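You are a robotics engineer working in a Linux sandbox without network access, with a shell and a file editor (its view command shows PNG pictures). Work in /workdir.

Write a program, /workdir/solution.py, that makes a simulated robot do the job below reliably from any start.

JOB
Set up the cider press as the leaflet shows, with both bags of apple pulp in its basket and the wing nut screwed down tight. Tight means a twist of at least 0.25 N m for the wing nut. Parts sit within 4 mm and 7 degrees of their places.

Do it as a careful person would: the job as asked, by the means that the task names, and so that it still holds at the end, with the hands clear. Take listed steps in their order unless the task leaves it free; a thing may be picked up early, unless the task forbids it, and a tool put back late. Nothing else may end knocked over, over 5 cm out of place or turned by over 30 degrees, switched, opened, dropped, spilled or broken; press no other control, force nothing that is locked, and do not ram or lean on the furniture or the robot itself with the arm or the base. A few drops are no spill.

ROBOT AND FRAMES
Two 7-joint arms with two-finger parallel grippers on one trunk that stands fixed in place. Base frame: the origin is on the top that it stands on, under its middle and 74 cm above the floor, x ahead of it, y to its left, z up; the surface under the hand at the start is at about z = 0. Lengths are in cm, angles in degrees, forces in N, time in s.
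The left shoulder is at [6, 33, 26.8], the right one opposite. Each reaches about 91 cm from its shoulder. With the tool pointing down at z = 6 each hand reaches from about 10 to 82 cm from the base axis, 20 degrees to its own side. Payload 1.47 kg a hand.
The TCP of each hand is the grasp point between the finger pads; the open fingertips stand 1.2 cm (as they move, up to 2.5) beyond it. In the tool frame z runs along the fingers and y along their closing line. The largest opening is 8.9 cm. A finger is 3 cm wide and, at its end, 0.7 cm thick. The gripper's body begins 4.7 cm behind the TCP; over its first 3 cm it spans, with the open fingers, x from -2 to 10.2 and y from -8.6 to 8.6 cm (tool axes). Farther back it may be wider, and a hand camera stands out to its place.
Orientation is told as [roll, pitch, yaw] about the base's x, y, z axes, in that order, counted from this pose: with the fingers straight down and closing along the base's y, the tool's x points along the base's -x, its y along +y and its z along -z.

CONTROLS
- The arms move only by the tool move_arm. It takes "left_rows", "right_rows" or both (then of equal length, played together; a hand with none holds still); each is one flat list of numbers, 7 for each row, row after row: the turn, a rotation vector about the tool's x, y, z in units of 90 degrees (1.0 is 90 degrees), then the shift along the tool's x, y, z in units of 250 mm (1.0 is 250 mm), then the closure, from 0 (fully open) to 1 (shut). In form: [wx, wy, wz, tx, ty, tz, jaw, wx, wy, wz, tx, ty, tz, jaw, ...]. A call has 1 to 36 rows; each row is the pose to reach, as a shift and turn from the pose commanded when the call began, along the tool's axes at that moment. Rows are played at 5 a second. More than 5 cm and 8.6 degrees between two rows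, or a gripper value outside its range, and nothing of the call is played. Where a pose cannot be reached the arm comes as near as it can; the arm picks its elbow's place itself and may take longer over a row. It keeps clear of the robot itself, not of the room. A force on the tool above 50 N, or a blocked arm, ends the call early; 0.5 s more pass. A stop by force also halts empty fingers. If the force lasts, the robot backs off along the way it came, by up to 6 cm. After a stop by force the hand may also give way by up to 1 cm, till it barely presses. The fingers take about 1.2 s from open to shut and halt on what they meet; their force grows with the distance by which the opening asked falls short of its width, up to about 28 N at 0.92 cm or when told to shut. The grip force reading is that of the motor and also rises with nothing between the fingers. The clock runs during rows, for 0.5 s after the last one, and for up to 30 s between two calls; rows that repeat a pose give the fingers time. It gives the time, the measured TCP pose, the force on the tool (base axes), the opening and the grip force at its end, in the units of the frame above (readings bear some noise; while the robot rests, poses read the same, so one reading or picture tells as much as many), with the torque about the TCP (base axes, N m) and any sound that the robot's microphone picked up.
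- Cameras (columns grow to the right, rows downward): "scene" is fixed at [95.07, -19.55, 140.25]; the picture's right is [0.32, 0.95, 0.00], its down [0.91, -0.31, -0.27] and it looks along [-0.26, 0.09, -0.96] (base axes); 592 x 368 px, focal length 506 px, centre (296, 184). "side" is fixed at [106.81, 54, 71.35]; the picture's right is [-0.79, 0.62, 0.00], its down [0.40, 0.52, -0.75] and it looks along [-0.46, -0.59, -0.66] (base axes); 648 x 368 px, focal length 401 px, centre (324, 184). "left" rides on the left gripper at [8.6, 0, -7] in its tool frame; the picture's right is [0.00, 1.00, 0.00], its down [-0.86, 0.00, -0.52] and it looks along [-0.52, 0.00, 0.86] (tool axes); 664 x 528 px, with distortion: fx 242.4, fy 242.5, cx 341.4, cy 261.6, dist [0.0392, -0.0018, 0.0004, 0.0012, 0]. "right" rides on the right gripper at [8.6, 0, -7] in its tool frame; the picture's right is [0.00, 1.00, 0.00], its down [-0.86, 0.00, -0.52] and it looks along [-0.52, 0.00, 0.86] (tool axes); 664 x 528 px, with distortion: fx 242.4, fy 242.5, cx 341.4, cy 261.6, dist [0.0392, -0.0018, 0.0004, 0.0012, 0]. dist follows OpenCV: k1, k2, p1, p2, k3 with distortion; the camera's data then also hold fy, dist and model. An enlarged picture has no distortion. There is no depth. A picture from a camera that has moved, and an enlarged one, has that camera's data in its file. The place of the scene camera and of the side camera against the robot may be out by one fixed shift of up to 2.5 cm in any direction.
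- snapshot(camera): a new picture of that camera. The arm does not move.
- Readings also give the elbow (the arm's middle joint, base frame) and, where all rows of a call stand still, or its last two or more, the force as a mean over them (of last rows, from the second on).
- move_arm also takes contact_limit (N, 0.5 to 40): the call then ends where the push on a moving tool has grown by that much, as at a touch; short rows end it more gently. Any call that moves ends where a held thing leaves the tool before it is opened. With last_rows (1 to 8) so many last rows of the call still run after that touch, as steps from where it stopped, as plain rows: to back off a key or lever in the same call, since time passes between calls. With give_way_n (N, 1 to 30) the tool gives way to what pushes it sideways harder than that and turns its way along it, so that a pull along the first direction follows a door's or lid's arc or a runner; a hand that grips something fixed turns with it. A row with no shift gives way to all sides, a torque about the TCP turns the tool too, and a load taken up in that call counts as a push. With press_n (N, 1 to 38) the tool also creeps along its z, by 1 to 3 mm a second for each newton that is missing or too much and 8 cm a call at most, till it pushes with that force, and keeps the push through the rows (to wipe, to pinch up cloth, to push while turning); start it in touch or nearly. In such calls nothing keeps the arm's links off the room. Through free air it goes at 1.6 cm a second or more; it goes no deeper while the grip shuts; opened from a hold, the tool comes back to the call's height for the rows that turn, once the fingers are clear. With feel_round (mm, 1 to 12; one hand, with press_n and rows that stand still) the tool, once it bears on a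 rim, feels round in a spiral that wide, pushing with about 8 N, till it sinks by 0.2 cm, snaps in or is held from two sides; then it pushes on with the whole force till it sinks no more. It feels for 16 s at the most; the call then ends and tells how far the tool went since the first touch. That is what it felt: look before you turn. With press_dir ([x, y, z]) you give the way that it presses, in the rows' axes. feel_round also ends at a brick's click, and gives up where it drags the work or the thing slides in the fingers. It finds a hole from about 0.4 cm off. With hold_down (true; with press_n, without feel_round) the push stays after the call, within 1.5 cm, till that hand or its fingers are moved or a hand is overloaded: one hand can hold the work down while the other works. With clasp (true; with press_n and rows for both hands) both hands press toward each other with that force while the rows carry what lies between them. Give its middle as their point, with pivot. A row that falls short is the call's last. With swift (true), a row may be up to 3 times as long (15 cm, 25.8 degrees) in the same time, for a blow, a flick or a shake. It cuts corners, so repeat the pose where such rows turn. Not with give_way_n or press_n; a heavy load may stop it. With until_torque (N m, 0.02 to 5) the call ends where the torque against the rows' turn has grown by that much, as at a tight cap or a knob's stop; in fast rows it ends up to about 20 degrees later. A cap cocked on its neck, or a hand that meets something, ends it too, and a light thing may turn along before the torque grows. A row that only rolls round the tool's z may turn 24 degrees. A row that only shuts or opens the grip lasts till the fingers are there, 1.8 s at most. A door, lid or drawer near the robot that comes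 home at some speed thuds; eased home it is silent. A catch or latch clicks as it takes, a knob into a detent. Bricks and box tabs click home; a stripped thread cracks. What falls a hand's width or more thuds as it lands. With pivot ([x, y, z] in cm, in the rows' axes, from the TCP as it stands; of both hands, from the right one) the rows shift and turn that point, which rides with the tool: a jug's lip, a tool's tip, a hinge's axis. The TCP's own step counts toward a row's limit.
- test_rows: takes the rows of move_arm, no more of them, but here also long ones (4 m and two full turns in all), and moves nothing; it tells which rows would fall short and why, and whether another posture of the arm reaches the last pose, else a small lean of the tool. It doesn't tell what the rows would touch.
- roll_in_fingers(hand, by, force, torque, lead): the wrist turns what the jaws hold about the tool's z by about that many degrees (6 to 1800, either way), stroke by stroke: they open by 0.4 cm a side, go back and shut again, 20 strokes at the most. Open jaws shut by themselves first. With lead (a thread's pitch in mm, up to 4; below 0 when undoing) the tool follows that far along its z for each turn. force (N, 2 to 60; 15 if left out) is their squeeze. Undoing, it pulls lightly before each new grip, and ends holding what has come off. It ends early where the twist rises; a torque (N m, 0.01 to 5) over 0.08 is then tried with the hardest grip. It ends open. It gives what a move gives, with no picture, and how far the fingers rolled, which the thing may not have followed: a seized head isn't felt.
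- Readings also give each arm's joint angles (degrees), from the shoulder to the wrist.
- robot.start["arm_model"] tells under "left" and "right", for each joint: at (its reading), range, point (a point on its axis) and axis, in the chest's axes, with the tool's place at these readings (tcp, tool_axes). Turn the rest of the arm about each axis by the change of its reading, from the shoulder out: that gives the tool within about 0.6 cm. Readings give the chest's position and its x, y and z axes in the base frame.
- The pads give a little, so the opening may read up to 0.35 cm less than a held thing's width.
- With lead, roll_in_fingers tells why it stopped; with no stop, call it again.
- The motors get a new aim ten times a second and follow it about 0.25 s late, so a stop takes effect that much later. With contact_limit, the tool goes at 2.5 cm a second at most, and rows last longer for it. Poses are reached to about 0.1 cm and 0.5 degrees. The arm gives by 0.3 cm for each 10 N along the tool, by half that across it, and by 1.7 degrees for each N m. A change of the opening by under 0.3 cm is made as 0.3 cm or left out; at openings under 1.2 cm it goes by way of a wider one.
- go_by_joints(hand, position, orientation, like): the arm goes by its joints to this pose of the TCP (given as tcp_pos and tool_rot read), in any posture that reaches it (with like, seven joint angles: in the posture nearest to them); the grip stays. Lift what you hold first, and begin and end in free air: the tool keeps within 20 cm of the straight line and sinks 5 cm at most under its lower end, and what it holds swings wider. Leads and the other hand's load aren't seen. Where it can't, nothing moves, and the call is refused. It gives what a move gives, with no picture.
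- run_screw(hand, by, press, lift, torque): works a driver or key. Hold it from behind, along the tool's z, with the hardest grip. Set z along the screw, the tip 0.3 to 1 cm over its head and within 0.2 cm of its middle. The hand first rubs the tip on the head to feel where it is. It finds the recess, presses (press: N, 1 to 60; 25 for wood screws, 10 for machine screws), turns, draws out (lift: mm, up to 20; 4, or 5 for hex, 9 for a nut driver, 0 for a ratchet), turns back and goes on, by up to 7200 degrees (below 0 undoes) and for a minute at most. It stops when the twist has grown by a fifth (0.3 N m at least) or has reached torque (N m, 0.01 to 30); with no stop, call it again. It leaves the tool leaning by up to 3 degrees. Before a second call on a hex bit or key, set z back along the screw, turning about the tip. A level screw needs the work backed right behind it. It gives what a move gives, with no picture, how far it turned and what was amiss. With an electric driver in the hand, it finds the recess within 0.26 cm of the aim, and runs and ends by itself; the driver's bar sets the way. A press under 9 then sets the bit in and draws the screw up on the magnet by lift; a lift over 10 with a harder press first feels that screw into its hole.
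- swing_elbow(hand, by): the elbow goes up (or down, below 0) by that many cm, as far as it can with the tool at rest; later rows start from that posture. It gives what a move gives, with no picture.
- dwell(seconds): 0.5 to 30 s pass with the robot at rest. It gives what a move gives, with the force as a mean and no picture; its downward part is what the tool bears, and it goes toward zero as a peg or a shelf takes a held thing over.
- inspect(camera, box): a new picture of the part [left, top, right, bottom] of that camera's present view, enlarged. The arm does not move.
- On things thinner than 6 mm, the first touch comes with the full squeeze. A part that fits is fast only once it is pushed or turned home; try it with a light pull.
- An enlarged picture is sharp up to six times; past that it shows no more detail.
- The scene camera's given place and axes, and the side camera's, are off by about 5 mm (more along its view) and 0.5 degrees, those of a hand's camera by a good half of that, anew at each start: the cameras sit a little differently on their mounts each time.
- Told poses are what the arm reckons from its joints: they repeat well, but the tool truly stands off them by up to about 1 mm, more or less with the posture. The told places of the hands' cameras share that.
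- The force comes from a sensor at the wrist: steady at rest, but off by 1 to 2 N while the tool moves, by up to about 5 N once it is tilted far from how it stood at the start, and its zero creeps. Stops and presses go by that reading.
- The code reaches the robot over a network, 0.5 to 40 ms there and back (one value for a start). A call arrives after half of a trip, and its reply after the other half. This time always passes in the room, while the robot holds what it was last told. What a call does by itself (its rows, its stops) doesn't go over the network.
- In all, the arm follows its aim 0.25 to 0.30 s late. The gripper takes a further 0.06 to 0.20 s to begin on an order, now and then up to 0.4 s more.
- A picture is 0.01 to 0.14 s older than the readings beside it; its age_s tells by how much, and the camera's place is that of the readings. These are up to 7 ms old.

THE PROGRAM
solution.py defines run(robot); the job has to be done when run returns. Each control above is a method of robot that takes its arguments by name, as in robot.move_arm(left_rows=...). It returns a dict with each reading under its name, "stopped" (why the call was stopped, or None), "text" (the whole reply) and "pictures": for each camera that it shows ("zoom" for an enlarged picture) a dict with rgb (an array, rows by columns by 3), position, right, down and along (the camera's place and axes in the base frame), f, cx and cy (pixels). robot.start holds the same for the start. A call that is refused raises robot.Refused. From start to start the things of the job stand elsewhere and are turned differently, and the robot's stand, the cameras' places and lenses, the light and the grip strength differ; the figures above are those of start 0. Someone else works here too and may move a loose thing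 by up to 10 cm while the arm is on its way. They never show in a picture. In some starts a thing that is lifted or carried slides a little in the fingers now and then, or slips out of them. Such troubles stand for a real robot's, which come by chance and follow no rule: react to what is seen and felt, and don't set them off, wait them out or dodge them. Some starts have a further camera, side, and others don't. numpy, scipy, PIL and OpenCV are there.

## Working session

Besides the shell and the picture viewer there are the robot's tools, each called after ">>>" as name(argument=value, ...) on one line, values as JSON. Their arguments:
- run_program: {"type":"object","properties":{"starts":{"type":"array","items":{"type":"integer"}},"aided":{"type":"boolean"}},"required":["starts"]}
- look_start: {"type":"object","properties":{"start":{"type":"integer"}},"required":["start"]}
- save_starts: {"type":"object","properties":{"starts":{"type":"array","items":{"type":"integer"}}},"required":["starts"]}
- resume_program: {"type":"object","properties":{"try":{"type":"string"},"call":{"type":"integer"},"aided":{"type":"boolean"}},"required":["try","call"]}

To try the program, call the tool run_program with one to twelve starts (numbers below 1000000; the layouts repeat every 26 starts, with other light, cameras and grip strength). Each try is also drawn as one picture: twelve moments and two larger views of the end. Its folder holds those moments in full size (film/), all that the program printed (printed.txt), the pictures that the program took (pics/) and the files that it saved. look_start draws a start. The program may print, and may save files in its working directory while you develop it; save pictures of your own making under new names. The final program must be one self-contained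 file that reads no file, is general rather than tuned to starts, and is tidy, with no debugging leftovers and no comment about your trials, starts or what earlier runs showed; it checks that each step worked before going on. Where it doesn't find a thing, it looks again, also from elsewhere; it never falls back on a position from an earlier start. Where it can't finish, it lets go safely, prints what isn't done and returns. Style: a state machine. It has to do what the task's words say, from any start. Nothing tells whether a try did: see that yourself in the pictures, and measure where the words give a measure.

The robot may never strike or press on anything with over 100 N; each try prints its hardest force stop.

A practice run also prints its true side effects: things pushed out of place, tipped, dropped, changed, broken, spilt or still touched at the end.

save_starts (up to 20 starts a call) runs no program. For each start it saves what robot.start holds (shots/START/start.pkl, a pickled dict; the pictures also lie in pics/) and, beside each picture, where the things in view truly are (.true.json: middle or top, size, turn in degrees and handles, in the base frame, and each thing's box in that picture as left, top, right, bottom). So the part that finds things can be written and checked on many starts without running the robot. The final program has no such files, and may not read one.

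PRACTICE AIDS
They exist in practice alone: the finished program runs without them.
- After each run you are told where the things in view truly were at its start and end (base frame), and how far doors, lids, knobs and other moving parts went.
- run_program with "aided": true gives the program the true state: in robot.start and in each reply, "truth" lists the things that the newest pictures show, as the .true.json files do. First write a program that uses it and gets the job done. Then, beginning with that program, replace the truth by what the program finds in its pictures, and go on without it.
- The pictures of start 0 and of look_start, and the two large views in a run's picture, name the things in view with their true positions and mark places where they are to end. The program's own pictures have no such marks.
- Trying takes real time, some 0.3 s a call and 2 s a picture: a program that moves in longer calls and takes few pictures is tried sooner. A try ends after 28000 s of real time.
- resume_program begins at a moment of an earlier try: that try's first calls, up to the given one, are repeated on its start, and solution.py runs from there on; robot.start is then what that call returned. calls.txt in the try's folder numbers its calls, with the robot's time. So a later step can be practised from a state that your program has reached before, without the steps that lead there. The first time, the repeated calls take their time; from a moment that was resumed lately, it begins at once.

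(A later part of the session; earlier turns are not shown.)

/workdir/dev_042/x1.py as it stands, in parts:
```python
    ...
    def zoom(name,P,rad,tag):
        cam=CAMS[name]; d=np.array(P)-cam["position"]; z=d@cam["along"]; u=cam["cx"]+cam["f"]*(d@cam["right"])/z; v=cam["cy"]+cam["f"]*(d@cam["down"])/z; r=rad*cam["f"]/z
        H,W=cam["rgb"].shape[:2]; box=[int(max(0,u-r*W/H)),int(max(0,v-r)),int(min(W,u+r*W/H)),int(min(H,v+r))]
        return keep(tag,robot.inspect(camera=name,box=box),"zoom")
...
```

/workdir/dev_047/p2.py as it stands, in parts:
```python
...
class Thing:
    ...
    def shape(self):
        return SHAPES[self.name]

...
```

```bash
cd /workdir; cat dev/sc2.py; python dev/sc2.py <<'E'
518: truly, at the end (base frame, cm): press pan middle [52.3, -1.0, 11.1], turned 140.0 degrees; drain plate middle [52.1, -1.3, 5.7], turned 143.0 degrees; basket half middle [54.4, 1.4, 9.5], turned -40.0 degrees; lock staple middle [58.2, -6.5, 13.4], turned 141.0 degrees; apple pulp bag middle [49.9, -3.7, 8.6], turned 139.0 degrees; half-moon plate middle [50.0, -3.7, 13.5], turned 140.0 degrees; press block middle [53.8, -2.7, 16.2], turned -41.0 degrees; basket half middle [49.8, -4.0, 9.5], turned 139.0 degrees; lock staple middle [46.0, 3.8, 13.4], turned 140.0 degrees; apple pulp bag middle [53.9, 0.7, 8.6], turned -43.0 degrees; half-moon plate middle [53.9, 0.8, 13.5], turned -41.0 degrees; press block middle [50.3, 0.2, 16.2], turned -40.0 degrees; thrust plate middle [52.0, -1.3, 18.5], turned 155.0 degrees; brass washer middle [52.1, -1.3, 19.7], turned 140.0 degrees; wing nut middle [52.0, -1.3, 21.5], turned 45.0 degrees
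520: truly, at the end (base frame, cm): press pan middle [53.6, -3.4, 11.1], turned 91.0 degrees; drain plate middle [53.3, -3.3, 5.7], turned 83.0 degrees; basket half middle [49.6, -3.5, 9.5], turned 91.0 degrees; lock staple middle [53.3, -11.3, 13.4], turned 92.0 degrees; apple pulp bag middle [56.1, -3.4, 8.6], turned -88.0 degrees; half-moon plate middle [50.2, -3.4, 13.5], turned 91.0 degrees; press block middle [53.1, -1.1, 16.2], turned 91.0 degrees; basket half middle [56.6, -3.2, 9.5], turned -88.0 degrees; lock staple middle [52.9, 4.6, 13.4], turned 92.0 degrees; apple pulp bag middle [50.2, -3.3, 8.6], turned 88.0 degrees; half-moon plate middle [56.1, -3.3, 13.5], turned -88.0 degrees; press block middle [53.2, -5.8, 16.2], turned 91.0 degrees; thrust plate middle [53.1, -3.4, 18.5], turned 10.0 degrees; brass washer middle [53.2, -3.4, 19.7], turned 92.0 degrees; wing nut middle [53.1, -3.4, 21.5], turned -3.0 degrees
521: truly, at the end (base frame, cm): press pan middle [52.0, 6.6, 11.1], turned 94.0 degrees; drain plate middle [51.5, 6.5, 5.7], turned 129.0 degrees; basket half middle [48.0, 6.3, 9.5], turned 94.0 degrees; lock staple middle [51.0, 14.4, 13.4], turned 94.0 degrees; apple pulp bag middle [54.5, 6.5, 8.6], turned -88.0 degrees; half-moon plate middle [48.5, 6.2, 13.5], turned 95.0 degrees; press block middle [51.6, 4.3, 16.2], turned 94.0 degrees; basket half middle [55.0, 6.7, 9.5], turned -86.0 degrees; lock staple middle [52.0, -1.4, 13.4], turned 94.0 degrees; apple pulp bag middle [48.4, 6.4, 8.6], turned 95.0 degrees; half-moon plate middle [54.4, 6.8, 13.5], turned -87.0 degrees; press block middle [51.3, 8.9, 16.2], turned 94.0 degrees; thrust plate middle [51.5, 6.6, 18.5], turned 94.0 degrees; brass washer middle [51.5, 6.5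, 19.7], turned 108.0 degrees; wing nut middle [51.5, 6.6, 21.5], turned -2.0 degrees
522: truly, at the end (base frame, cm): press pan middle [52.5, 12.3, 11.1], turned 91.0 degrees; drain plate middle [52.0, 12.3, 5.7], turned 173.0 degrees; basket half middle [48.5, 12.2, 9.5], turned 91.0 degrees; lock staple middle [52.2, 4.2, 13.4], turned 90.0 degrees; apple pulp bag middle [54.9, 12.2, 8.6], turned -89.0 degrees; half-moon plate middle [49.1, 12.2, 13.5], turned 91.0 degrees; press block middle [52.0, 14.7, 16.2], turned 92.0 degrees; basket half middle [55.7, 12.2, 9.5], turned -89.0 degrees; lock staple middle [52.0, 20.2, 13.4], turned 90.0 degrees; apple pulp bag middle [49.0, 12.4, 8.6], turned 91.0 degrees; half-moon plate middle [55.0, 12.5, 13.5], turned -89.0 degrees; press block middle [52.1, 9.9, 16.2], turned 91.0 degrees; thrust plate middle [52.1, 12.3, 18.5], turned 93.0 degrees; brass washer middle [52.1, 12.3, 19.7], turned 91.0 degrees; wing nut middle [52.1, 12.3, 21.5], turned -4.0 degrees
523: truly, at the end (base frame, cm): press pan middle [47.5, -3.8, 11.1], turned 87.0 degrees; drain plate middle [47.1, -3.9, 5.7], turned 110.0 degrees; basket half middle [43.7, -3.6, 9.5], turned 87.0 degrees; lock staple middle [46.7, -11.7, 13.4], turned 87.0 degrees; apple pulp bag middle [50.0, -3.9, 8.6], turned -94.0 degrees; half-moon plate middle [44.0, -3.5, 13.5], turned 87.0 degrees; press block middle [47.0, -6.1, 16.2], turned 87.0 degrees; basket half middle [50.7, -3.9, 9.5], turned -93.0 degrees; lock staple middle [47.6, 4.2, 13.4], turned 90.0 degrees; apple pulp bag middle [44.1, -3.6, 8.6], turned 89.0 degrees; half-moon plate middle [50.0, -3.9, 13.5], turned -93.0 degrees; press block middle [47.3, -1.4, 16.2], turned 87.0 degrees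; thrust plate middle [47.1, -3.7, 18.5], turned 87.0 degrees; brass washer middle [47.1, -3.7, 19.7], turned -21.0 degrees; wing nut middle [47.1, -3.8, 21.5], turned -4.0 degrees
526: truly, at the end (base frame, cm): press pan middle [52.7, -2.5, 11.1], turned 86.0 degrees; drain plate middle [52.3, -2.5, 5.7], turned 71.0 degrees; basket half middle [55.7, -2.7, 9.5], turned -94.0 degrees; lock staple middle [51.5, -10.4, 13.4], turned 87.0 degrees; apple pulp bag middle [55.2, -2.7, 8.6], turned -93.0 degrees; half-moon plate middle [49.2, -2.3, 13.5], turned 86.0 degrees; press block middle [52.4, -0.1, 16.2], turned 86.0 degrees; basket half middle [48.6, -2.2, 9.5], turned 86.0 degrees; lock staple middle [52.7, 5.4, 13.4], turned 86.0 degrees; apple pulp bag middle [49.3, -2.2, 8.6], turned 87.0 degrees; half-moon plate middle [55.2, -2.6, 13.5], turned -94.0 degrees; press block middle [52.0, -4.9, 16.2], turned 86.0 degrees; thrust plate middle [52.3, -2.4, 18.5], turned 87.0 degrees; brass washer middle [52.3, -2.5, 19.7], turned 87.0 degrees; wing nut middle [52.2, -2.5, 21.5], turned 1.0 degrees
529: truly, at the end (base frame, cm): press pan middle [52.4, -14.2, 11.1], turned 90.0 degrees; drain plate middle [51.8, -14.1, 5.7], turned 99.0 degrees; basket half middle [55.5, -14.2, 9.5], turned -90.0 degrees; lock staple middle [51.9, -22.2, 13.4], turned 90.0 degrees; apple pulp bag middle [54.8, -14.3, 8.6], turned -90.0 degrees; half-moon plate middle [54.9, -14.3, 13.5], turned -90.0 degrees; press block middle [51.9, -16.6, 16.2], turned 89.0 degrees; basket half middle [48.3, -14.2, 9.5], turned 90.0 degrees; lock staple middle [52.0, -6.3, 13.4], turned 90.0 degrees; apple pulp bag middle [48.8, -14.1, 8.6], turned 91.0 degrees; half-moon plate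 middle [49.0, -14.2, 13.5], turned 89.0 degrees; press block middle [51.9, -11.8, 16.2], turned 89.0 degrees; thrust plate middle [51.9, -14.3, 18.5], turned 89.0 degrees; brass washer middle [51.9, -14.3, 19.7], turned 90.0 degrees; wing nut middle [51.9, -14.2, 21.5], turned 57.0 degrees
531: truly, at the end (base frame, cm): press pan middle [46.3, -0.4, 11.1], turned 135.0 degrees; drain plate middle [45.9, -0.8, 5.7], turned 111.0 degrees; basket half middle [43.5, -3.1, 9.5], turned 134.0 degrees; lock staple middle [51.6, -6.3, 13.4], turned 135.0 degrees; apple pulp bag middle [43.7, -2.8, 8.6], turned 132.0 degrees; half-moon plate middle [48.0, 1.5, 13.5], turned -45.0 degrees; press block middle [47.7, -2.4, 16.2], turned 135.0 degrees; basket half middle [48.6, 1.9, 9.5], turned -45.0 degrees; lock staple middle [40.3, 5.0, 13.4], turned 135.0 degrees; apple pulp bag middle [48.0, 1.2, 8.6], turned -45.0 degrees; half-moon plate middle [43.9, -2.7, 13.5], turned 135.0 degrees; press block middle [44.4, 1.0, 16.2], turned 135.0 degrees; thrust plate middle [46.0, -0.7, 18.5], turned 119.0 degrees; brass washer middle [45.9, -0.8, 19.7], turned 150.0 degrees; wing nut middle [46.0, -0.7, 21.5], turned 42.0 degrees
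533: truly, at the end (base frame, cm): press pan middle [54.4, 6.4, 11.1], turned 91.0 degrees; drain plate middle [53.9, 6.5, 5.7], turned 140.0 degrees; basket half middle [57.4, 6.3, 9.5], turned -90.0 degrees; lock staple middle [54.0, -1.7, 13.4], turned 91.0 degrees; apple pulp bag middle [56.9, 6.4, 8.6], turned -89.0 degrees; half-moon plate middle [50.8, 6.1, 13.5], turned 92.0 degrees; press block middle [53.9, 8.7, 16.2], turned 92.0 degrees; basket half middle [50.4, 6.3, 9.5], turned 91.0 degrees; lock staple middle [53.9, 14.3, 13.4], turned 92.0 degrees; apple pulp bag middle [50.8, 6.4, 8.6], turned 92.0 degrees; half-moon plate middle [57.0, 6.3, 13.5], turned -88.0 degrees; press block middle [54.0, 4.0, 16.2], turned 92.0 degrees; thrust plate middle [53.9, 6.4, 18.5], turned 92.0 degrees; brass washer middle [54.0, 6.4, 19.7], turned 92.0 degrees; wing nut middle [53.9, 6.4, 21.5], turned 5.0 degrees
E
for s in 518 520 521 522 523 526 529 531 533; do echo -n "$s: "; grep -c roll_in_fingers runs/048_start$s/calls.txt | tr '\n' ' '; grep roll_in_fingers runs/048_start$s/calls.txt | tail -1 | cut -c1-230; done; tail -32 runs/048_start524/calls.txt | cut -c1-170; ls runs/048_start524/pics | tail -8
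```

```text
# score the "truly, at the end" lines pasted on stdin
import re,sys,math,numpy as np
SE={"drain plate":(0,0,5.7,0),"basket half":(3.55,0,9.5,1),"lock staple":(0,8,13.4,2),"apple pulp bag":(2.95,0,8.6,1),"half-moon plate":(2.95,0,13.5,1),"press block":(0,2.31,16.2,2),"thrust plate":(0,0,18.5,0),"brass washer":(0,0,19.7,0),"wing nut":(0,0,21.5,0)}
for line in sys.stdin:
    T=[(n.strip(),np.array(eval(p)),float(y)) for n,p,y in re.findall(r"([a-z\- ]+) middle (\[[^\]]*\]), turned (-?[\d.]+)",line)]
    if not T: continue
    _,c,yaw=[t for t in T if t[0]=="press pan"][0]; a=math.radians(yaw-90); R=np.array([[math.cos(a),-math.sin(a)],[math.sin(a),math.cos(a)]]); o=c[:2]-R@[0.51,0]; out=[]
    for n,p,y in T:
        if n in SE:
            x0,y0,z0,k=SE[n]; l=R.T@(p[:2]-o); g=min(np.linalg.norm([l[0]-s*x0,l[1]-s*y0,p[2]-z0]) for s in (1,-1)); t=abs((y-yaw+90)%180-90) if k else 0
            out.append((g,t,n))
    w=max(out); v=max(out,key=lambda e:e[1]); print(line[:8].strip(),len(out),"worst %.2f %s | %.0f deg %s"%(w[0],w[2],v[1],v[2]),[("%.2f"%g,n) for g,t,n in out if g>0.3])
518: tru 14 worst 0.18 press block | 3 deg apple pulp bag []
520: tru 14 worst 0.24 drain plate | 3 deg apple pulp bag []
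521: tru 14 worst 0.28 apple pulp bag | 2 deg apple pulp bag []
522: tru 14 worst 0.22 basket half | 1 deg lock staple []
523: tru 14 worst 0.25 basket half | 3 deg lock staple []
526: tru 14 worst 0.14 lock staple | 1 deg lock staple []
529: tru 14 worst 0.17 apple pulp bag | 1 deg press block []
531: tru 14 worst 0.21 basket half | 3 deg apple pulp bag []
533: tru 14 worst 0.28 half-moon plate | 1 deg basket half []
518: 3 554 1058.7 s roll_in_fingers
520: 3 497 935.3 s roll_in_fingers
521: 3 501 942.3 s roll_in_fingers
522: 3 500 928.4 s roll_in_fingers
523: 3 582 1067.0 s roll_in_fingers
526: 3 506 949.1 s roll_in_fingers
529: 3 607 1147.2 s roll_in_fingers
531: 3 585 1019.8 s roll_in_fingers
533: 3 522 965.1 s roll_in_fingers
177 292.9 s move_arm
178 293.9 s move_arm
179 297.2 s move_arm
180 298.8 s move_arm
181 301.1 s move_arm
182 301.1 s inspect
183 307.9 s move_arm
184 307.9 s inspect
185 309.1 s move_arm
186 309.8 s move_arm
187 310.6 s move_arm
188 313.7 s move_arm
189 313.7 s inspect
190 315.3 s move_arm
191 316.6 s move_arm
192 318.3 s move_arm
193 319.9 s move_arm
194 327.8 s move_arm
195 329.5 s move_arm
196 332.6 s move_arm
197 332.6 s inspect
198 334.3 s move_arm
199 334.4 s inspect
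200 336.7 s move_arm
201 336.7 s inspect
202 350.6 s move_arm
203 353.2 s move_arm
204 353.2 s inspect
205 356.3 s move_arm
206 360.9 s move_arm
207 360.9 s inspect
208 367.3 s move_arm
229_zoom.json
229_zoom.png
232_zoom.json
232_zoom.png
235_zoom.json
235_zoom.png
239_zoom.json
239_zoom.png
```

View /workdir/runs/048_start524/film.png

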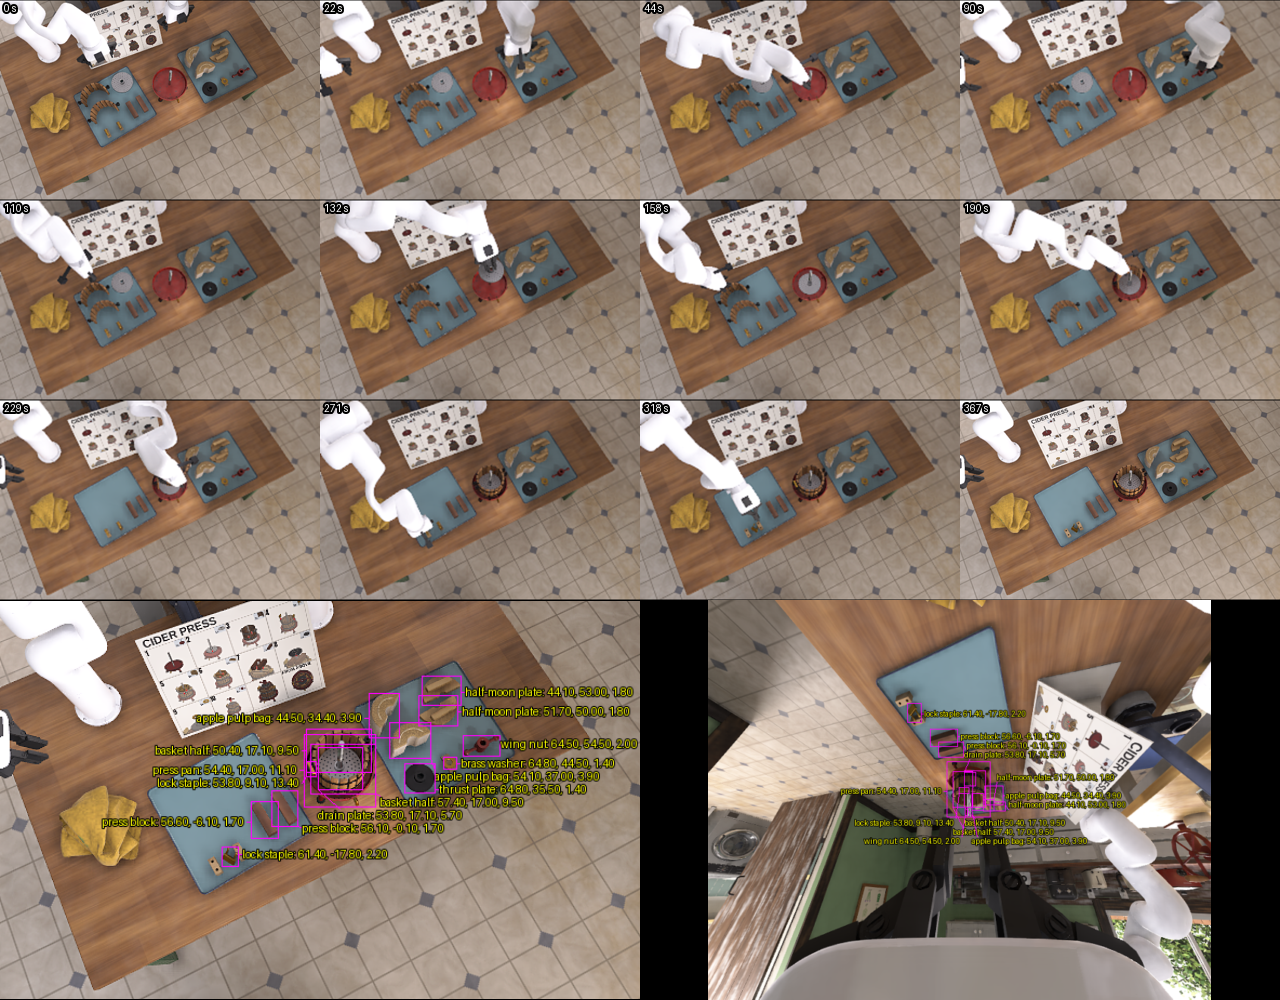

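```bash
cd /workdir && ls runs/048_start524/pics/*.png | tail -9; python - <<'E'
import glob,cv2,numpy as np
f=sorted(glob.glob('runs/048_start524/pics/*zoom.png'))[-7:]
ims=[cv2.imread(x) for x in f]
print([i.shape for i in ims])
out=[]
for x,i in zip(f,ims):
    s=420/max(i.shape[:2]); j=cv2.resize(i,None,fx=s,fy=s,interpolation=cv2.INTER_AREA); c=np.zeros((420,420,3),np.uint8); c[:j.shape[0],:j.shape[1]]=j; cv2.putText(c,x[-12:-9],(5,20),0,0.7,(0,255,255),2); out.append(c)
out.append(np.zeros_like(out[0]))
cv2.imwrite('v/fall524.png',np.vstack([np.hstack(out[:4]),np.hstack(out[4:])]))
E
cat dev/p5.py
```

```text
runs/048_start524/pics/197_zoom.png
runs/048_start524/pics/211_zoom.png
runs/048_start524/pics/213_zoom.png
runs/048_start524/pics/218_zoom.png
runs/048_start524/pics/227_zoom.png
runs/048_start524/pics/229_zoom.png
runs/048_start524/pics/232_zoom.png
runs/048_start524/pics/235_zoom.png
runs/048_start524/pics/239_zoom.png
[(524, 664, 3), (524, 664, 3), (524, 664, 3), (524, 664, 3), (524, 664, 3), (524, 664, 3), (524, 664, 3)]


# ---------------------------------------------------------------- how each part is held and where it goes

@dataclass
class Kind:
    seats: list          # x, y, z and yaw of its places in the press frame
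    grips: list          # (cost, tool pose in the part's frame)
    width: float         # between the pads
    spread: float        # opening to go down over it
    release: float       # opening to let go of it
    weight: float        # in N
    aside: float = 0.0   # how far outward it is kept on the way down
    near: float = 1.5    # height over its place at which it is lined up with it
    drop: float = 0.0    # height over its place from which it has to be let go
    slack: float = 0.35  # how much higher it may be let go, if it is felt to land there
    bias: tuple = (0, 0)  # how far outward, and toward the gripped end, it is let go
    thumb: float = 0.0   # how far outward of its grip it is then pressed home
    stand: float = 0.0   # height at which it stands in a holder
    allow: tuple = (0.3, 5.0)  # by how much it may be seen out of place and turned
    regrip: float = 0.0  # how much higher it is gripped to be slid into its place
    corrections: int = 2  # how often that is tried
    pinched: bool = False  # the grips are for a fallen part, and the hand comes to them along its fingers


def grips(x, y, low, heading, tilts, width, depth, cost=0.0):
    """Tool poses that put a point `depth` behind the fingertips over x, y, with the pads' lowest corner at `low`."""
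    found, tip = [], finger_reach(width)
    for tilt in tilts:
        pose = tool_frame([x, y, low], heading, tilt)
        pose[:2, 3] -= (tip - depth) * pose[:2, 2]
        pose[2, 3] += tip * abs(pose[2, 2]) + 1.5 * abs(pose[2, 0])
        found.append((cost + abs(tilt - tilts[0]) / 8, pose))
    return found


HOVER = 1.0     # extra height at which a carried part arrives, in case it has slid down
UPRIGHT = (0, -10, 10, -20, 20, -30, 30)
KINDS = {
    "drain plate": Kind([(0, 0, 4.5, 0)], grips(0.24, 0, 0.7, 0, (37, 42), 2.6, 1.2), 2.5, 4.6, 3.6, 1.7),
    "basket half": Kind([(0, 0, 4.5, 0), (0, 0, 4.5, 180)], [g for s in (1, -1) for g in grips(6.3, 0, 6.1, 90 * s, (-22, 22), 1.2, 2.0)],
                        1.2, 3.2, 2.3, 1.9, aside=1.0, near=3.0, allow=(0.33, 5.0), regrip=2.2),
    "staple": Kind([(0, 8, 11.3, 0), (0, -8, 11.3, 0)], grips(0, 0, 2.8, 0, UPRIGHT + (-40, 40, -50, 50), 0.8, 0.7),
                   0.8, 2.4, 1.8, 0.5, near=3.0, drop=0.6, stand=0.6, allow=(0.25, 3.5), regrip=0.6),
    "bag": Kind([(0, 0, 5.1, 0), (0, 0, 5.1, 180)],
                [g for s in (1, -1) for g in grips(2.85, 3.3 * s, 5.9, 90 * s, (3, 12, 20), 4.9, 0.7)
                 + grips(2.85, 3.3 * s, 5.9, -90 * s, (-10, -18), 4.9, 0.7, cost=1.5)],
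                4.9, 7.0, 7.5, 2.8, aside=-0.1, near=4.2, drop=3.7, bias=(0.33, -0.3), thumb=-1.2, allow=(0.23, 4.0), corrections=4),
    "half-moon plate": Kind([(0, 0, 12.1, 0), (0, 0, 12.1, 180)],
                            [g for s in (1, -1) for g in grips(3, 1.7 * s, 1.8, 90 * s, (28, 35), 1.5, 0.8)
                             + grips(3, -1.7 * s, 1.8, 90 * s, (-32, -38), 1.5, 0.8)], 1.55, 3.2, 2.05, 0.8, near=3.2, slack=1.4),
    "block": Kind([(0, 2.35, 14.9, 0), (0, -2.35, 14.9, 0)],
                  grips(2.8, 0, 1.0, 0, (0, 10, 20), 2.6, 0.8) + grips(-2.8, 0, 1.0, 0, (-12, -20, -30), 2.6, 0.8), 2.6, 4.2, 3.2, 0.7, aside=0.6),
    "thrust plate": Kind([(0, 0, 17.5, 0)], grips(0, 0, 0.75, 0, UPRIGHT, 2.9, 0.7), 3.0, 4.8, 3.9, 3.1),
    "washer": Kind([(0, 0, 19.5, 0)], grips(0, 0, -0.35, 0, UPRIGHT[:5], 3.4, 0.55) + grips(0, 0, 0.08, 0, (0,), 3.4, 0.55, cost=8),
                   3.4, 5.2, 4.4, 0.3, stand=1.2),
    "wing nut": Kind([(0, 0, 21.0, 0)], grips(0, 0, 1.9, 0, UPRIGHT, 3.2, 0.7), 3.2, 5.0, 4.2, 1.9),
}
DRAG_OPENING, DRAG_FORCE = 4.6, 15.0
DRAG_POSES = grips(2.1, 0, 6.9, 0, (16, 12, 22), DRAG_OPENING, 0) + grips(2.1, 0, 6.9, 180, (-20, -26), DRAG_OPENING, 0)
HOLDER_WIDTH, HOLDER_OPENING = 1.9, 3.8
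HOLDER_GRIPS = {name: [g for x in (-1.2, 1.2) for heading in (0, 180) for g in grips(x, 0, low, heading, range(0, -51, -10), HOLDER_WIDTH, 0.7)]
                for name, low in (("staple holder", 1.2), ("washer holder", -0.6))}

# The turns about x and y in which a part may come to lie when it falls.
LYING = {"drain plate": [(180, 0), (158, 0)], "basket half": [(0, 90), (0, -90), (180, 0)], "staple": [(90, 0), (180, 0)],
         "bag": [(0, 90), (0, -90)], "half-moon plate": [(0, 145), (0, -145), (180, 0), (0, -90)], "block": [(0, 90)],
         "thrust plate": [(180, 0), (150, 0)], "washer": [], "wing nut": [(180, 0), (90, 0)]}
# Pairs of opposite faces by which a fallen part can be pinched: a point between them, the way across, and the width.
ALONG, ACROSS, UP = np.eye(3)
PINCHES = {
    "drain plate": [((5.0, 0, 0.3), UP, 0.6), ((0, 0, 1.7), ACROSS, 2.5)],
    "basket half": [((6.4 * x, 6.4 * y, z), (x, y, 0), 1.0) for x, y in arc(1, -80, 80, 4) for z in (1.2, 5.0, 9.0)],
    "staple": [((0, 0.2, 3.3), ALONG, 3.5), ((0, 0, 3.0), ACROSS, 0.8)],
    "bag": [((x, y, 3.5), UP, 6.9) for x, y in arc(3.7, -70, 70, 4)] + [((2.85, y, z), ALONG, 4.9) for y in (3.3, -3.3) for z in (1, 6)],
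    "half-moon plate": [((x, y, 0.6), UP, 1.2) for x, y in ((4.8, 0), (1.2, 2.4), (1.2, -2.4), (1.3, 4.6), (1.3, -4.6))]
                       + [((3, y, 2.1), ALONG, 1.55) for y in (0, 2.6, -2.6)] + [((2.95, y, 0.6), ALONG, 5.4) for y in (1.6, -1.6)],
    "block": [((x, 0, 1.3), way, 2.6) for x in (3.4, 0, -3.4) for way in (ACROSS, UP)],
    "thrust plate": [((0, 0, 0.25), ACROSS, 8.0), ((3.2, 0, 0.25), UP, 0.5), ((0, 0, 1.4), ACROSS, 3.0)],
    "washer": [((0, 0, 0.2), ACROSS, 3.4)],
    "wing nut": [((0, 0, z), ACROSS, 3.2) for z in (0.8, 2.4)] + [((0, 0, 1.6), UP, 3.2)],
}


@dataclass
class Plan:
    cost: float
    part: Thing
    hand: Hand
    kind: Kind
    grip: np.ndarray     # the tool in the part's frame
    seat: tuple          # None if the part is only to be stood up
    place: np.ndarray    # the part in the press frame, or without a seat in the base frame

    def before(self, pose, by):
        """The tool pose from which the hand comes to a pose."""
        return pose @ frame(z=-by) if self.kind.pinched else raised(pose, by)

    def flies(self, take, put, relief):
        outline = np.r_[gripper_skin(self.kind.width), moved(inverse(self.grip), self.part.shape.corners)]
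        return np.isfinite(self.cost) and self.hand.flight(raised(take, 4), put, relief, outline) is not None


def attitudes(name):
    return [nudge([0, 0, 0, *turn, 0]) for turn in LYING[name]]


def guess_parts(view, name, others, fallen):
    """Where a wide view may show parts of a kind, as (match, part); with `fallen`, also those that lie."""
    stand = KINDS[name].stand
    guesses = [(match * (0.75 if stand else 1), part) for match, part in search(view, name, TABLE, 12, TRAY_FLOOR, others, 10)]
    for match, both in search(view, name + " with holder", TABLE, 12, stand, others, 10) if stand else ():
        guesses.append((match, Thing(name, both.pose, holder=Thing(name + " holder", both.pose))))
    for pose in map(SHAPES[name].resting, attitudes(name) if fallen else ()):
        SHAPES["lying"] = SHAPES[name].laid(pose)
        guesses += [(match, Thing(name, found.pose @ pose)) for match, found in search(view, "lying", TABLE, 12, TRAY_FLOOR, others, 10)[:3]]
    return guesses


def entry_height(name):
    """Height over its place from which a part comes straight down."""
    return 4.5 if name == "staple" else SPINDLE_TOP + 1.0 - KINDS[name].seats[0][2]


def turns_of(count):
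    return np.array([frame(yaw=360 * k / count) for k in range(count)])


def make_plan(part, kind, seat, pan, hands, relief):
    """The easiest way to take a part and bring it to a seat, with either hand; None if there is none."""
    turns = turns_of(1 if kind.pinched else part.shape.symmetry)
    places = frame(*seat) @ turns_of(ANY_TURN if part.name == "wing nut" else part.shape.symmetry)
    options = []
    for cost, grip in kind.grips:
        takes = part.pose @ turns @ grip
        puts = pan.pose @ raised(places, kind.drop) @ grip
        above = raised(puts, entry_height(part.name) + HOVER + 0.7 - kind.drop)
        take_room = relief.crowding(takes, kind.spread)
        put_room = np.minimum(relief.crowding(puts, kind.release), relief.crowding(raised(puts, kind.slack - 0.2), kind.release) + 6)
        for hand in hands:
            take = take_room + np.maximum(hand.strain(takes, relief), hand.strain(raised(takes, 7), relief))
            put = put_room + np.maximum(hand.strain(puts, relief), hand.strain(above, relief))
            way = np.linalg.norm(takes[0, :2, 3] - hand.chain.shoulder[:2]) / 25
            for i in np.argsort(take)[:3]:
                for j in np.argsort(put)[:3]:
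                    swing = abs(wrap(yaw_of(takes[i]) - yaw_of(puts[j]))) / 180
                    plan = Plan(cost + take[i] + put[j] + way + swing, part, hand, kind, turns[i] @ grip, seat, places[j] @ inverse(turns[i]))
                    options.append((plan, takes[i], above[j]))
    options.sort(key=lambda option: option[0].cost)
    return next((plan for plan, take, over in options[:40] if plan.flies(take, over, relief)), None)


def best_plan(plans):
    """The easiest of the plans, counting in what it leaves for the second part of a pair."""
    def cost(plan):
        return 1.2 * plan.cost + min((other.cost for other in plans if other.part is not plan.part and other.seat != plan.seat), default=20)

    return min(plans, key=cost, default=None)


def ways_to_pinch(part, relief):
    """For each pair of faces of a fallen part: its kind, with the grips that get at those faces as it lies."""
    ways_in = [nudge([0, 0, 0, 0, angle, 0]) @ frame(yaw=flip) for angle in range(0, 360, 10) for flip in (0, 180)]
    pad = [(abs(aside) + 0.6 / depth, frame(aside, 0, depth)) for aside in (-1.15, 0, 1.15) for depth in (0.3, 0.8, 1.6)]
    floor = np.clip(part.corners()[:, 2].min(), 0, TRAY_FLOOR)
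    for turn, (point, way, width) in itertools.product(turns_of(min(8, part.shape.symmetry)), PINCHES[part.name]):
        spread, across = min(FULL_OPENING, width + 1.8), frame(*point)
        across[:3, :3] = Rotation.align_vectors([way], [ACROSS])[0].as_matrix()
        swept = np.concatenate([gripper_skin(round(width + 0.7, 1))] + [gripper_skin(spread) - [0, 0, back] for back in (0, 1.5, 3)])
        found = []
        for way_in in (turn @ across @ way_in for way_in in ways_in if (part.pose @ turn @ across @ way_in)[2, 2] < -0.4):
            costs, poses = map(np.array, zip(*pad))
            poses = way_in @ poses @ frame(z=-finger_reach(width))
            takes = raised(part.pose @ poses, -floor)
            costs += np.max([relief.crowding(takes @ frame(z=-back), opening) for back, opening in ((0, width), (0, spread), (4, spread))], 0)
            free = (k for k in np.argsort(costs) if np.isfinite(costs[k]) and not inside(part.shape.planes, moved(poses[k], swept), 0.1))
            found += [(costs[k], poses[k]) for k in itertools.islice(free, 1)]
        if found:
            yield replace(KINDS[part.name], grips=found, width=width, spread=spread, release=spread, pinched=True)


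def plan_setting_down(plan, attitude, spots, relief):
    """The plan with the easiest free spot for its place, the part being turned to the attitude."""
    reach = np.hypot(*moved(plan.part.shape.resting(np.eye(4)), plan.part.shape.corners)[:, :2].T).max()
    ground = level(np.concatenate([arc(reach * share, steps=24) for share in (0.3, 0.7, 1.0, 1.3)]), 0.1)
    costs = [30 * (relief.headroom((ground + [*spot, 0])[:, None], 0.8) < 0).mean() + np.linalg.norm(spot - plan.part.middle()[:2]) / 10
             for spot in spots]
    costs, places = map(np.array, zip(*((costs[k], frame(*spots[k], TRAY_FLOOR) @ turn @ attitude)
                                        for k in np.argsort(costs)[:3] for turn in turns_of(12))))
    puts, hand = places @ plan.grip, plan.hand
    costs += np.maximum(relief.crowding(puts, plan.kind.release), relief.crowding(plan.before(puts, 4), plan.kind.release))
    costs += np.max([hand.strain(poses, relief) for poses in (puts, raised(puts, 6), plan.before(puts, 6))], 0)
    take = plan.part.pose @ plan.grip
    plans = (replace(plan, cost=plan.cost + costs[k], seat=None, place=places[k]) for k in np.argsort(costs)[:6])
    return next((each for each in plans if each.flies(take, raised(each.place @ each.grip, 5), relief)), None)


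def plan_standing_up(part, hands, spots, relief):
    """The easiest way to pinch a fallen part and set it down so nearly upright that it comes to stand; None if there is none.

    A staple, which cannot stand, is laid on its side instead.
    """
    goal, leans = attitudes("staple")[0] if part.name == "staple" else np.eye(4), leanings(range(0, 71, 10), 12)
    leaning = np.array([part.shape.resting(lean @ goal) for lean in leans])
    options = []
    for kind in ways_to_pinch(part, relief):
        gripper = np.reshape(gripper_bodies(kind.width) + gripper_bodies(kind.release), (-1, 3))
        for cost, grip in kind.grips:
            puts = leaning @ grip
            for k in np.flatnonzero((moved(puts, gripper)[..., 2].min(1) > 0.4) & (puts[:, 2, 2] < -0.4))[:1]:
                options.append((cost + lean_of(leans[k]) / 4, kind, grip, leaning[k]))
    plans = []
    for cost, kind, grip, attitude in sorted(options, key=lambda option: option[0])[:80]:
        take = part.pose @ grip
        for hand in hands if len(plans) < 6 else ():
            strain = hand.strain(np.array([take, take @ frame(z=-7), raised(take, 5)]), relief).max()
            if np.isfinite(strain):
                plans += filter(None, [plan_setting_down(Plan(cost + strain, part, hand, kind, grip, None, None), attitude, spots, relief)])
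    return min(plans, key=lambda plan: plan.cost, default=None)
```

View /workdir/v/fall524.png

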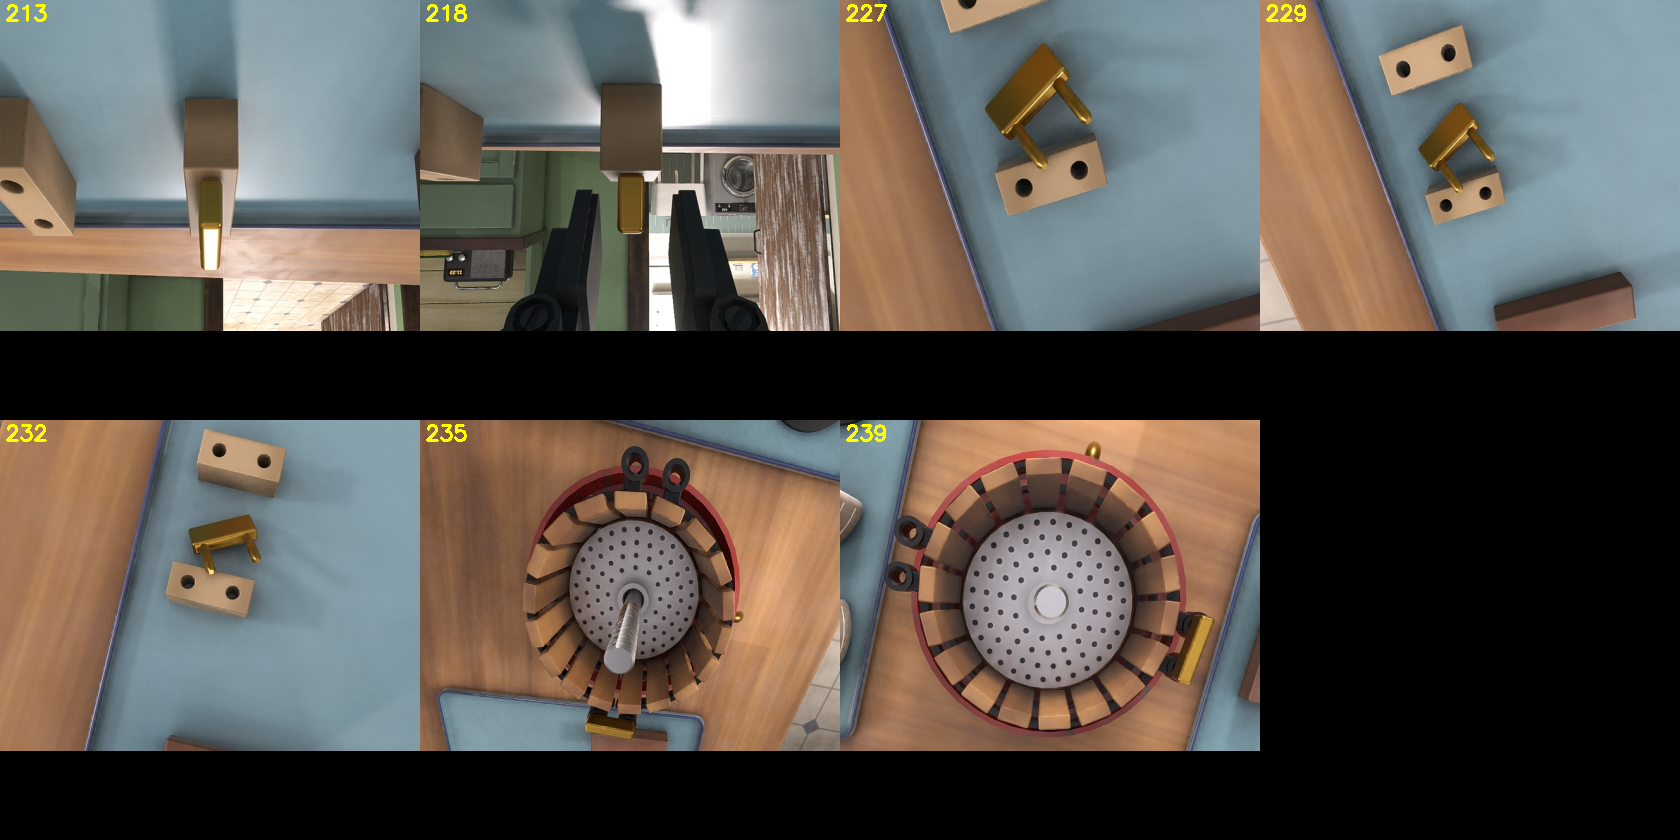

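```bash
cd /workdir && cat dev/lib.py; sed -n 6,30p dev/t_far.py; cat runs/048_start524/pics/229_zoom.json; echo; grep -n -i "staple" dev/p2.py dev/p3.py dev/p4.py; grep -n -A32 "^class View" dev/p4.py; grep -n -A30 "^def locate_fallen" dev/p4.py; cat dev/xs.py dev/resume.py
```

```text
import sys,pickle,time,glob,os
sys.path.insert(0,'/workdir')
for _f in ("p1","p2","p3","p4","p5","truth"): exec(compile(open(f'/workdir/dev/{_f}.py').read(),_f,'exec'))
from montage import montage
np.set_printoptions(suppress=True,precision=2,linewidth=200)
DATA={int(p.split("start")[1].split("/")[0]):p for p in glob.glob('/workdir/runs/02[67]_*/views.pkl')}
def load(k):
    d=pickle.load(open(DATA.get(k,k),'rb'))
    for v in d["views"]: v["cam"]["rgb"]=cv2.imdecode(v["cam"]["rgb"],1)
    seen={(t["name"],tuple(t["centre"])):t for v in d["views"] for t in v["truth"]}
    seen.update({(t["name"],tuple(t["centre"])):t for t in d["start"]["truth"] if t["name"]=="press leaflet" and not any(k[0]==t["name"] for k in seen)})
    d["things"]=with_holders(true_things(seen.values())); return d
def hand_view(v,err=np.eye(4)):
    return View(v["cam"],np.eye(4),err,[(v["tool"],planes_of(gripper_bodies(v["opening"])[:-2]))])
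def draw(view,things,others=(),up=1,im=None,col=None):
    if im is None: im=cv2.resize(view.rgb.astype(np.uint8),None,fx=up,fy=up,interpolation=cv2.INTER_CUBIC)
    for t in things:
        p,d,w=view.edges(t,[o for o in [*things,*others] if o is not t])
        if len(p):
            for u in (view.project(moved(t.pose,p))+0.5)*up-0.5: cv2.circle(im,(int(u[0]*16),int(u[1]*16)),14,col or (0,255,0),-1,cv2.LINE_AA,4)
    return im
def crop(im,view,thing,up=1,pad=0.8,size=590):
    uv=(view.project(moved(thing.pose,thing.shape.corners))+.5)*up; lo,hi=uv.min(0),uv.max(0); c=(lo+hi)/2; r=(hi-lo).max()/2+pad*view.scale(thing.pose[:3,3])*up
    s=size/(2*r); return cv2.warpAffine(im,np.array([[s,0,size/2-s*c[0]],[0,s,size/2-s*c[1]]]),(size,size),flags=cv2.INTER_LINEAR)
def section(views,poses,rs,zs,angles=np.arange(0,360,6)):
    acc=np.zeros((len(zs),len(rs)))
    for V,P in zip(views,poses):
        g=np.sqrt(cv2.Sobel(V.tones,-1,1,0)**2+cv2.Sobel(V.tones,-1,0,1)**2).sum(2)[...,None]/8; g=g/(g+.05)
        R,Z,A=np.meshgrid(rs,zs,np.radians(angles)); pts=np.stack([R*np.cos(A),R*np.sin(A),Z],-1)
        acc+=sample(g,V.project(moved(P,pts.reshape(-1,3)).reshape(len(zs),-1,3))).reshape(len(zs),len(rs),-1).mean(2)
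    return acc/len(views)
def show(acc,rs,zs,s):
    a=(acc-acc.min())/(acc.max()-acc.min()); im=cv2.applyColorMap((a*255).astype(np.uint8),cv2.COLORMAP_TURBO)[::-1,:,::-1]; im=cv2.resize(im,None,fx=s,fy=s,interpolation=cv2.INTER_CUBIC)
    for r in np.arange(math.ceil(rs[0]*2)/2,rs[-1],.5): x=int(((r-rs[0])/(rs[1]-rs[0])+.5)*s); cv2.line(im,(x,0),(x,9999),(255,255,255),1); cv2.putText(im,"%.1f"%r,(x+2,im.shape[0]-4),0,.5,(255,255,255))
    for z in np.arange(math.ceil(zs[0]*2)/2,zs[-1],.5): y=im.shape[0]-int(((z-zs[0])/(zs[1]-zs[0])+.5)*s); cv2.line(im,(0,y),(9999,y),(255,255,255),1); cv2.putText(im,"%.1f"%z,(2,y-2),0,.5,(255,255,255))
    return im
RES=pickle.load(open('dev/cal.pkl','rb'))
def plane(views,poses,o,ex,ey,us,vs,edge=True):
    acc=0;n=0
    U,W=np.meshgrid(us,vs); pts=np.array(o)+U[...,None]*np.array(ex)+W[...,None]*np.array(ey)
    for V,P in zip(views,poses):
        if not hasattr(V,'g'): g=np.sqrt(cv2.Sobel(V.tones,-1,1,0)**2+cv2.Sobel(V.tones,-1,0,1)**2).sum(2)[...,None]/8; V.g=g/(g+.05)
        acc=acc+sample(V.g if edge else V.rgb,V.project(moved(P,pts.reshape(-1,3))).reshape(len(vs),-1,2))
    return acc/len(views)
def pre_views(keys=None):
  for k in keys or sorted(DATA):
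    d=load(k); x,p=RES[k]
    for v in d["views"]:
        if not v["tag"].endswith("pre"): continue
        n=v["tag"][:-4]; V=hand_view(v,nudge(x[:6] if v["side"]=="left" else x[6:12]))
        t=min([t for t in d["things"] if t.name==n],key=lambda t:np.linalg.norm(V.project(moved(t.pose,t.shape.corners)).mean(0)-V.size/2))
        yield k,n,V,Thing(n,t.pose.copy()),[o for o in d["things"] if o is not t and np.linalg.norm(o.pose[:2,3]-t.pose[:2,3])<15],v
def scene_of(d):
    return View(stitch([v["cam"] for v in d["views"] if v["tag"]=="mosaic"],d["start"]["pictures"]["scene"],3))
def logs(run,tag=None,name=None):
    L=pickle.load(open(glob.glob(f'/workdir/runs/{run}*/log.pkl')[0],'rb')); out=[]
    for e in L:
        if (tag is None or e["tag"] in tag) and (name is None or e["name"].startswith(name)):
            Vs=[]
            for v in e["views"]:
                v["cam"]["rgb"]=cv2.imdecode(v["cam"]["rgb"],1); V=View(v["cam"],screens=v["screens"]); V.pose=v["pose"]; Vs.append(V)
            e["views"]=Vs; e["view"]=Vs[0]
            e["thing"]=Thing(e["name"],e["after"]); e["others"]=[Thing(*o) for o in e["others"]]
            n=e["name"].replace(" with holder","").replace(" rim",""); e["trues"]=true_things(e["truth"]); c=[t for t in e["trues"] if t.name==n]
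            e["true"]=min(c,key=lambda t:np.linalg.norm(t.corners().mean(0)-e["thing"].corners().mean(0))) if c else None
            out.append(e)
    return out
def rel(a,b,sym=1):
    d=inverse(a)@b; return np.r_[d[:3,3],0 if sym==ANY_TURN else wrap(yaw_of(d)*sym)/sym,lean_of(d)]
print([t.name for t in ts])
if not any(t.name=="leaflet" for t in ts):
    m,l=search(View(s["pictures"]["scene"]),"leaflet",TABLE[2:4]+TABLE[8:10],14,0)[0]; print("leaflet",m,l.pose[:3,3],yaw_of(l.pose)); ts.append(l)
l=[t for t in ts if t.name=="leaflet"][0]; print(l.pose[:3,3],yaw_of(l.pose))
for h in hands: h.watch(pan.pose[:3,3]+[0,0,18])
hands[0].neighbour=hands[1].skeleton(); hands[1].neighbour=hands[0].skeleton()
for t,seat in zip([t for t in ts if t.name=="basket half"],KINDS["basket half"].seats): t.pose=pan.pose@frame(*seat)
part=max([t for t in ts if t.name=="staple"],key=lambda t:t.pose[0,3]); h=hands[1]
R=Relief([b for t in ts if t is not part for b in t.bodies()])
def why(h,P):
    q,e=h.chain.solve(P[None]); pts=h.chain.forward(q)[2]
    links=[pts[:,[a]]+np.linspace(f,1,12)[:,None]*(pts[:,[b]]-pts[:,[a]]) for a,b,f in ((1,3,.45),(3,4,0),(4,6,0))]
    return "err %.1f q %s head %s strain %.1f"%(e[0],q[0].round(0),[round(float(R.headroom(k,4.0)[0]),1) for k in links],h.strain(P[None],R)[0])
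if __name__=="__main__":
  print("shoulder",h.chain.shoulder,"ranges",h.chain.range.T)
  for cost,g in KINDS["staple"].grips:
    for turn in turns_of(2):
        P=part.pose@turn@g
        print(tool_angles(P).round(0),"crowd",R.crowding(P[None],2.4)[0],why(h,P))
  for seat in KINDS["staple"].seats:
    p=make_plan(part,KINDS["staple"],seat,pan,hands,R); print(seat,p and p.cost)
{"position": [60.35, -20.48, 29.14], "right": [-0.9765, 0.2155, -0.0009], "down": [0.1842, 0.8367, 0.5157], "along": [0.1119, 0.5034, -0.8567], "f": 694.0, "cx": 325.2, "cy": 555.8, "age_s": 0.047}
dev/p2.py:187:    staple = shapes["staple"]
dev/p2.py:188:    staple.box(oblong(3.5, 0.75), 2.5, 4.15)
dev/p2.py:190:        staple.drum(0.25, 0, 2.5, 1.15 * side)
dev/p2.py:191:    staple.paint("brass", [(-1, 0), (0, 0), (1, 0)], 3.8)
dev/p2.py:192:    shapes["staple holder"].box(oblong(4.4, 1.8), -0.2, 2.38)
dev/p2.py:242:    for name in ("staple", "washer"):
35:class View:
36-    """An undistorted picture and the place of its camera; `screens` are the poses and planes of things in the way."""
37-
38-    def __init__(self, picture, shift=np.eye(4), mount_error=np.eye(4), screens=()):
39-        self.told = camera_pose(picture)
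40-        self.pose = shift @ self.told @ mount_error
41-        self.f, self.centre = picture["f"], np.array([picture["cx"], picture["cy"]]) - 0.5
42-        self.rgb = cv2.GaussianBlur(picture["rgb"].astype(np.float32), (0, 0), 0.8)
43-        self.tones = np.log(self.rgb + 25) @ TONE_AXES
44-        self.size = np.array(self.rgb.shape[1::-1])
45-        self.screens = list(screens)
46-        self.maps = {}
47-
48-    def pixels(self, local):
49-        """Where points that are given in the camera's frame lie in the picture."""
50-        return self.f * local[..., :2] / np.maximum(local[..., 2:], 0.5) + self.centre
51-
52-    def project(self, points):
53-        return self.pixels(moved(inverse(self.pose), points))
54-
55-    def scale(self, point):
56-        """Pixels to the cm at a point."""
57-        return self.f / max(3.0, (point - self.pose[:3, 3]) @ self.pose[:3, 2])
58-
59-    def holds(self, pixels, border=4):
60-        return ((pixels > border) & (pixels < self.size - 1 - border)).all(-1)
61-
62-    def shows(self, points, things):
63-        """Which points lie in the picture with none of the things in front of them."""
64-        shown = self.holds(self.project(points))
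65-        screens = [(thing.pose, thing.shape.planes, 0.07) for thing in things] + [(*screen, -0.15) for screen in self.screens]
66-        for pose, planes, shrink in screens:
67-            if shown.any():
270:def locate_fallen(views, thing, attitudes, reach, others):
271-    """Moves a thing to where two close views show it, lying or leaning near one of the attitudes; tells how well it matches."""
272-    spot, step = frame(*thing.middle()[:2], TRAY_FLOOR), thing.shape.search_step
273-    results = []
274-    for attitude in attitudes:
275-        for leans, sides in (((0,), 1), ((18, 36), 8)):
276-            poses = [spot @ frame(yaw=yaw) @ thing.shape.resting(lean @ attitude)
277-                     for lean in leanings(leans, sides) for yaw in range(0, 360, 15 + 5 * (sides > 1))]
278-            for pose in likely_poses(views, thing.name, poses, grid(reach, step), step, others, 6):
279-                trial = Thing(thing.name, pose)
280-                fit_thing(views, trial, (0.7, 0.7, 0.7, 10, 10, 10), others, BLURS[:6])
281-                edges = fit_thing(views, trial, (0.4, 0.4, 0.4, 5, 5, 5), others, BLURS[3:])
282-                colour = max(view.colour_match(trial, others=others)[0] for view in views)
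283-                shown = np.mean([view.shows(trial.corners(), others) for view in views])
284-                results.append((edges * (0.6 + 0.4 * min(1.0, colour / 0.4)) * min(1.0, shown / 0.8), trial.pose))
285-    match, thing.pose = max(results, key=lambda result: result[0], default=(0.0, thing.pose))
286-    return match
287-
288-
289-def locate_in_jaws(views, thing, tool, others):
290-    """Moves a held thing to where the views show it. It may have slid and turned between the pads, but less is likelier."""
291-    expected, pads = thing.pose, tool @ frame(z=1.5)
292-    turned = [pads @ nudge([0, 0, 0, 0, turn, 0]) @ inverse(pads) @ expected for turn in np.arange(-10, 11, 2)]
293-    shifts = grid(2.0, 0.2, pads[:3, [0, 2]].T)
294-    shifts = shifts[(shifts[:, 2] < 0.7) & (np.hypot(*shifts[:, :2].T) < 1.5)]
295-    results = []
296-    for slid, start in enumerate([expected, expected] + likely_poses(views, thing.name, turned, shifts, 0.12, others, 3)):
297-        def arrange(values):
298-            thing.pose = pads @ nudge(values) @ inverse(pads) @ start
299-            return [(view, thing) for view in views]
300-

# ---- dev only: drop parts on purpose
SAB={}
def sabotage(job):
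    plan,hand=job.plan,job.plan.hand; name=plan.part.name
    if not SAB:
        k=int(abs(job.robot.start["left_tcp_pos"][0])*100)%3
        SAB.update([{"staple":[(0,20,0,1.5),(1,25,1,0)],"half-moon plate":[(0,-50,4,0)],"washer":[(1,10,0,3.5)],0:0},
                    {"staple":[(0,-25,1,0),(0,10,0,2)],"half-moon plate":[(0,55,3,0)],"wing nut":[(0,50,2,0)],0:0},
                    {"staple":[(1,-25,0,2),(0,30,2,1)],"half-moon plate":[(0,-55,5,0)],"thrust plate":[(0,50,2,0)],0:0}][k]); out("SAB",k)
    if not SAB.get(name) or not plan.seat or plan.part.fallen() or job.sabotaged==len(job.seated): return
    axis,angle,up,side=SAB[name].pop(); job.sabotaged=len(job.seated)
    v=np.zeros(6); v[3+axis]=angle; c=frame(*job.load().middle(),yaw_of(plan.part.pose))
    if name=="half-moon plate": v=v[[0,1,2,4,3,5]]
    goal=c@nudge(v)@inverse(c)@hand.pose
    goal=frame(*(plan.part.pose[:2,1]*side),up)@goal
    low=min(moved(goal,gripper_skin(3.0))[:,2].min(),moved(goal@job.held,plan.part.shape.corners)[:,2].min())
    goal=raised(goal,max(0,4.5-low)); hand.follow([raised(hand.pose,goal[2,3]-hand.pose[2,3]),goal],2)
    hand.set_opening(6,3); hand.set_opening(0,1)
    out("   SABOTAGE",name)
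Job.sabotaged=-1

def patch_start(robot):
    st=dict(robot.start); pics={}
    r=robot.dwell(seconds=0.5); st.update({k:v for k,v in r.items() if k not in("pictures",)})
    for c in ("scene","left","right"): pics[c]=robot.snapshot(camera=c)["pictures"][c]
    st["pictures"]=pics
    spy=Spy(robot); spy.start=st; return spy
```

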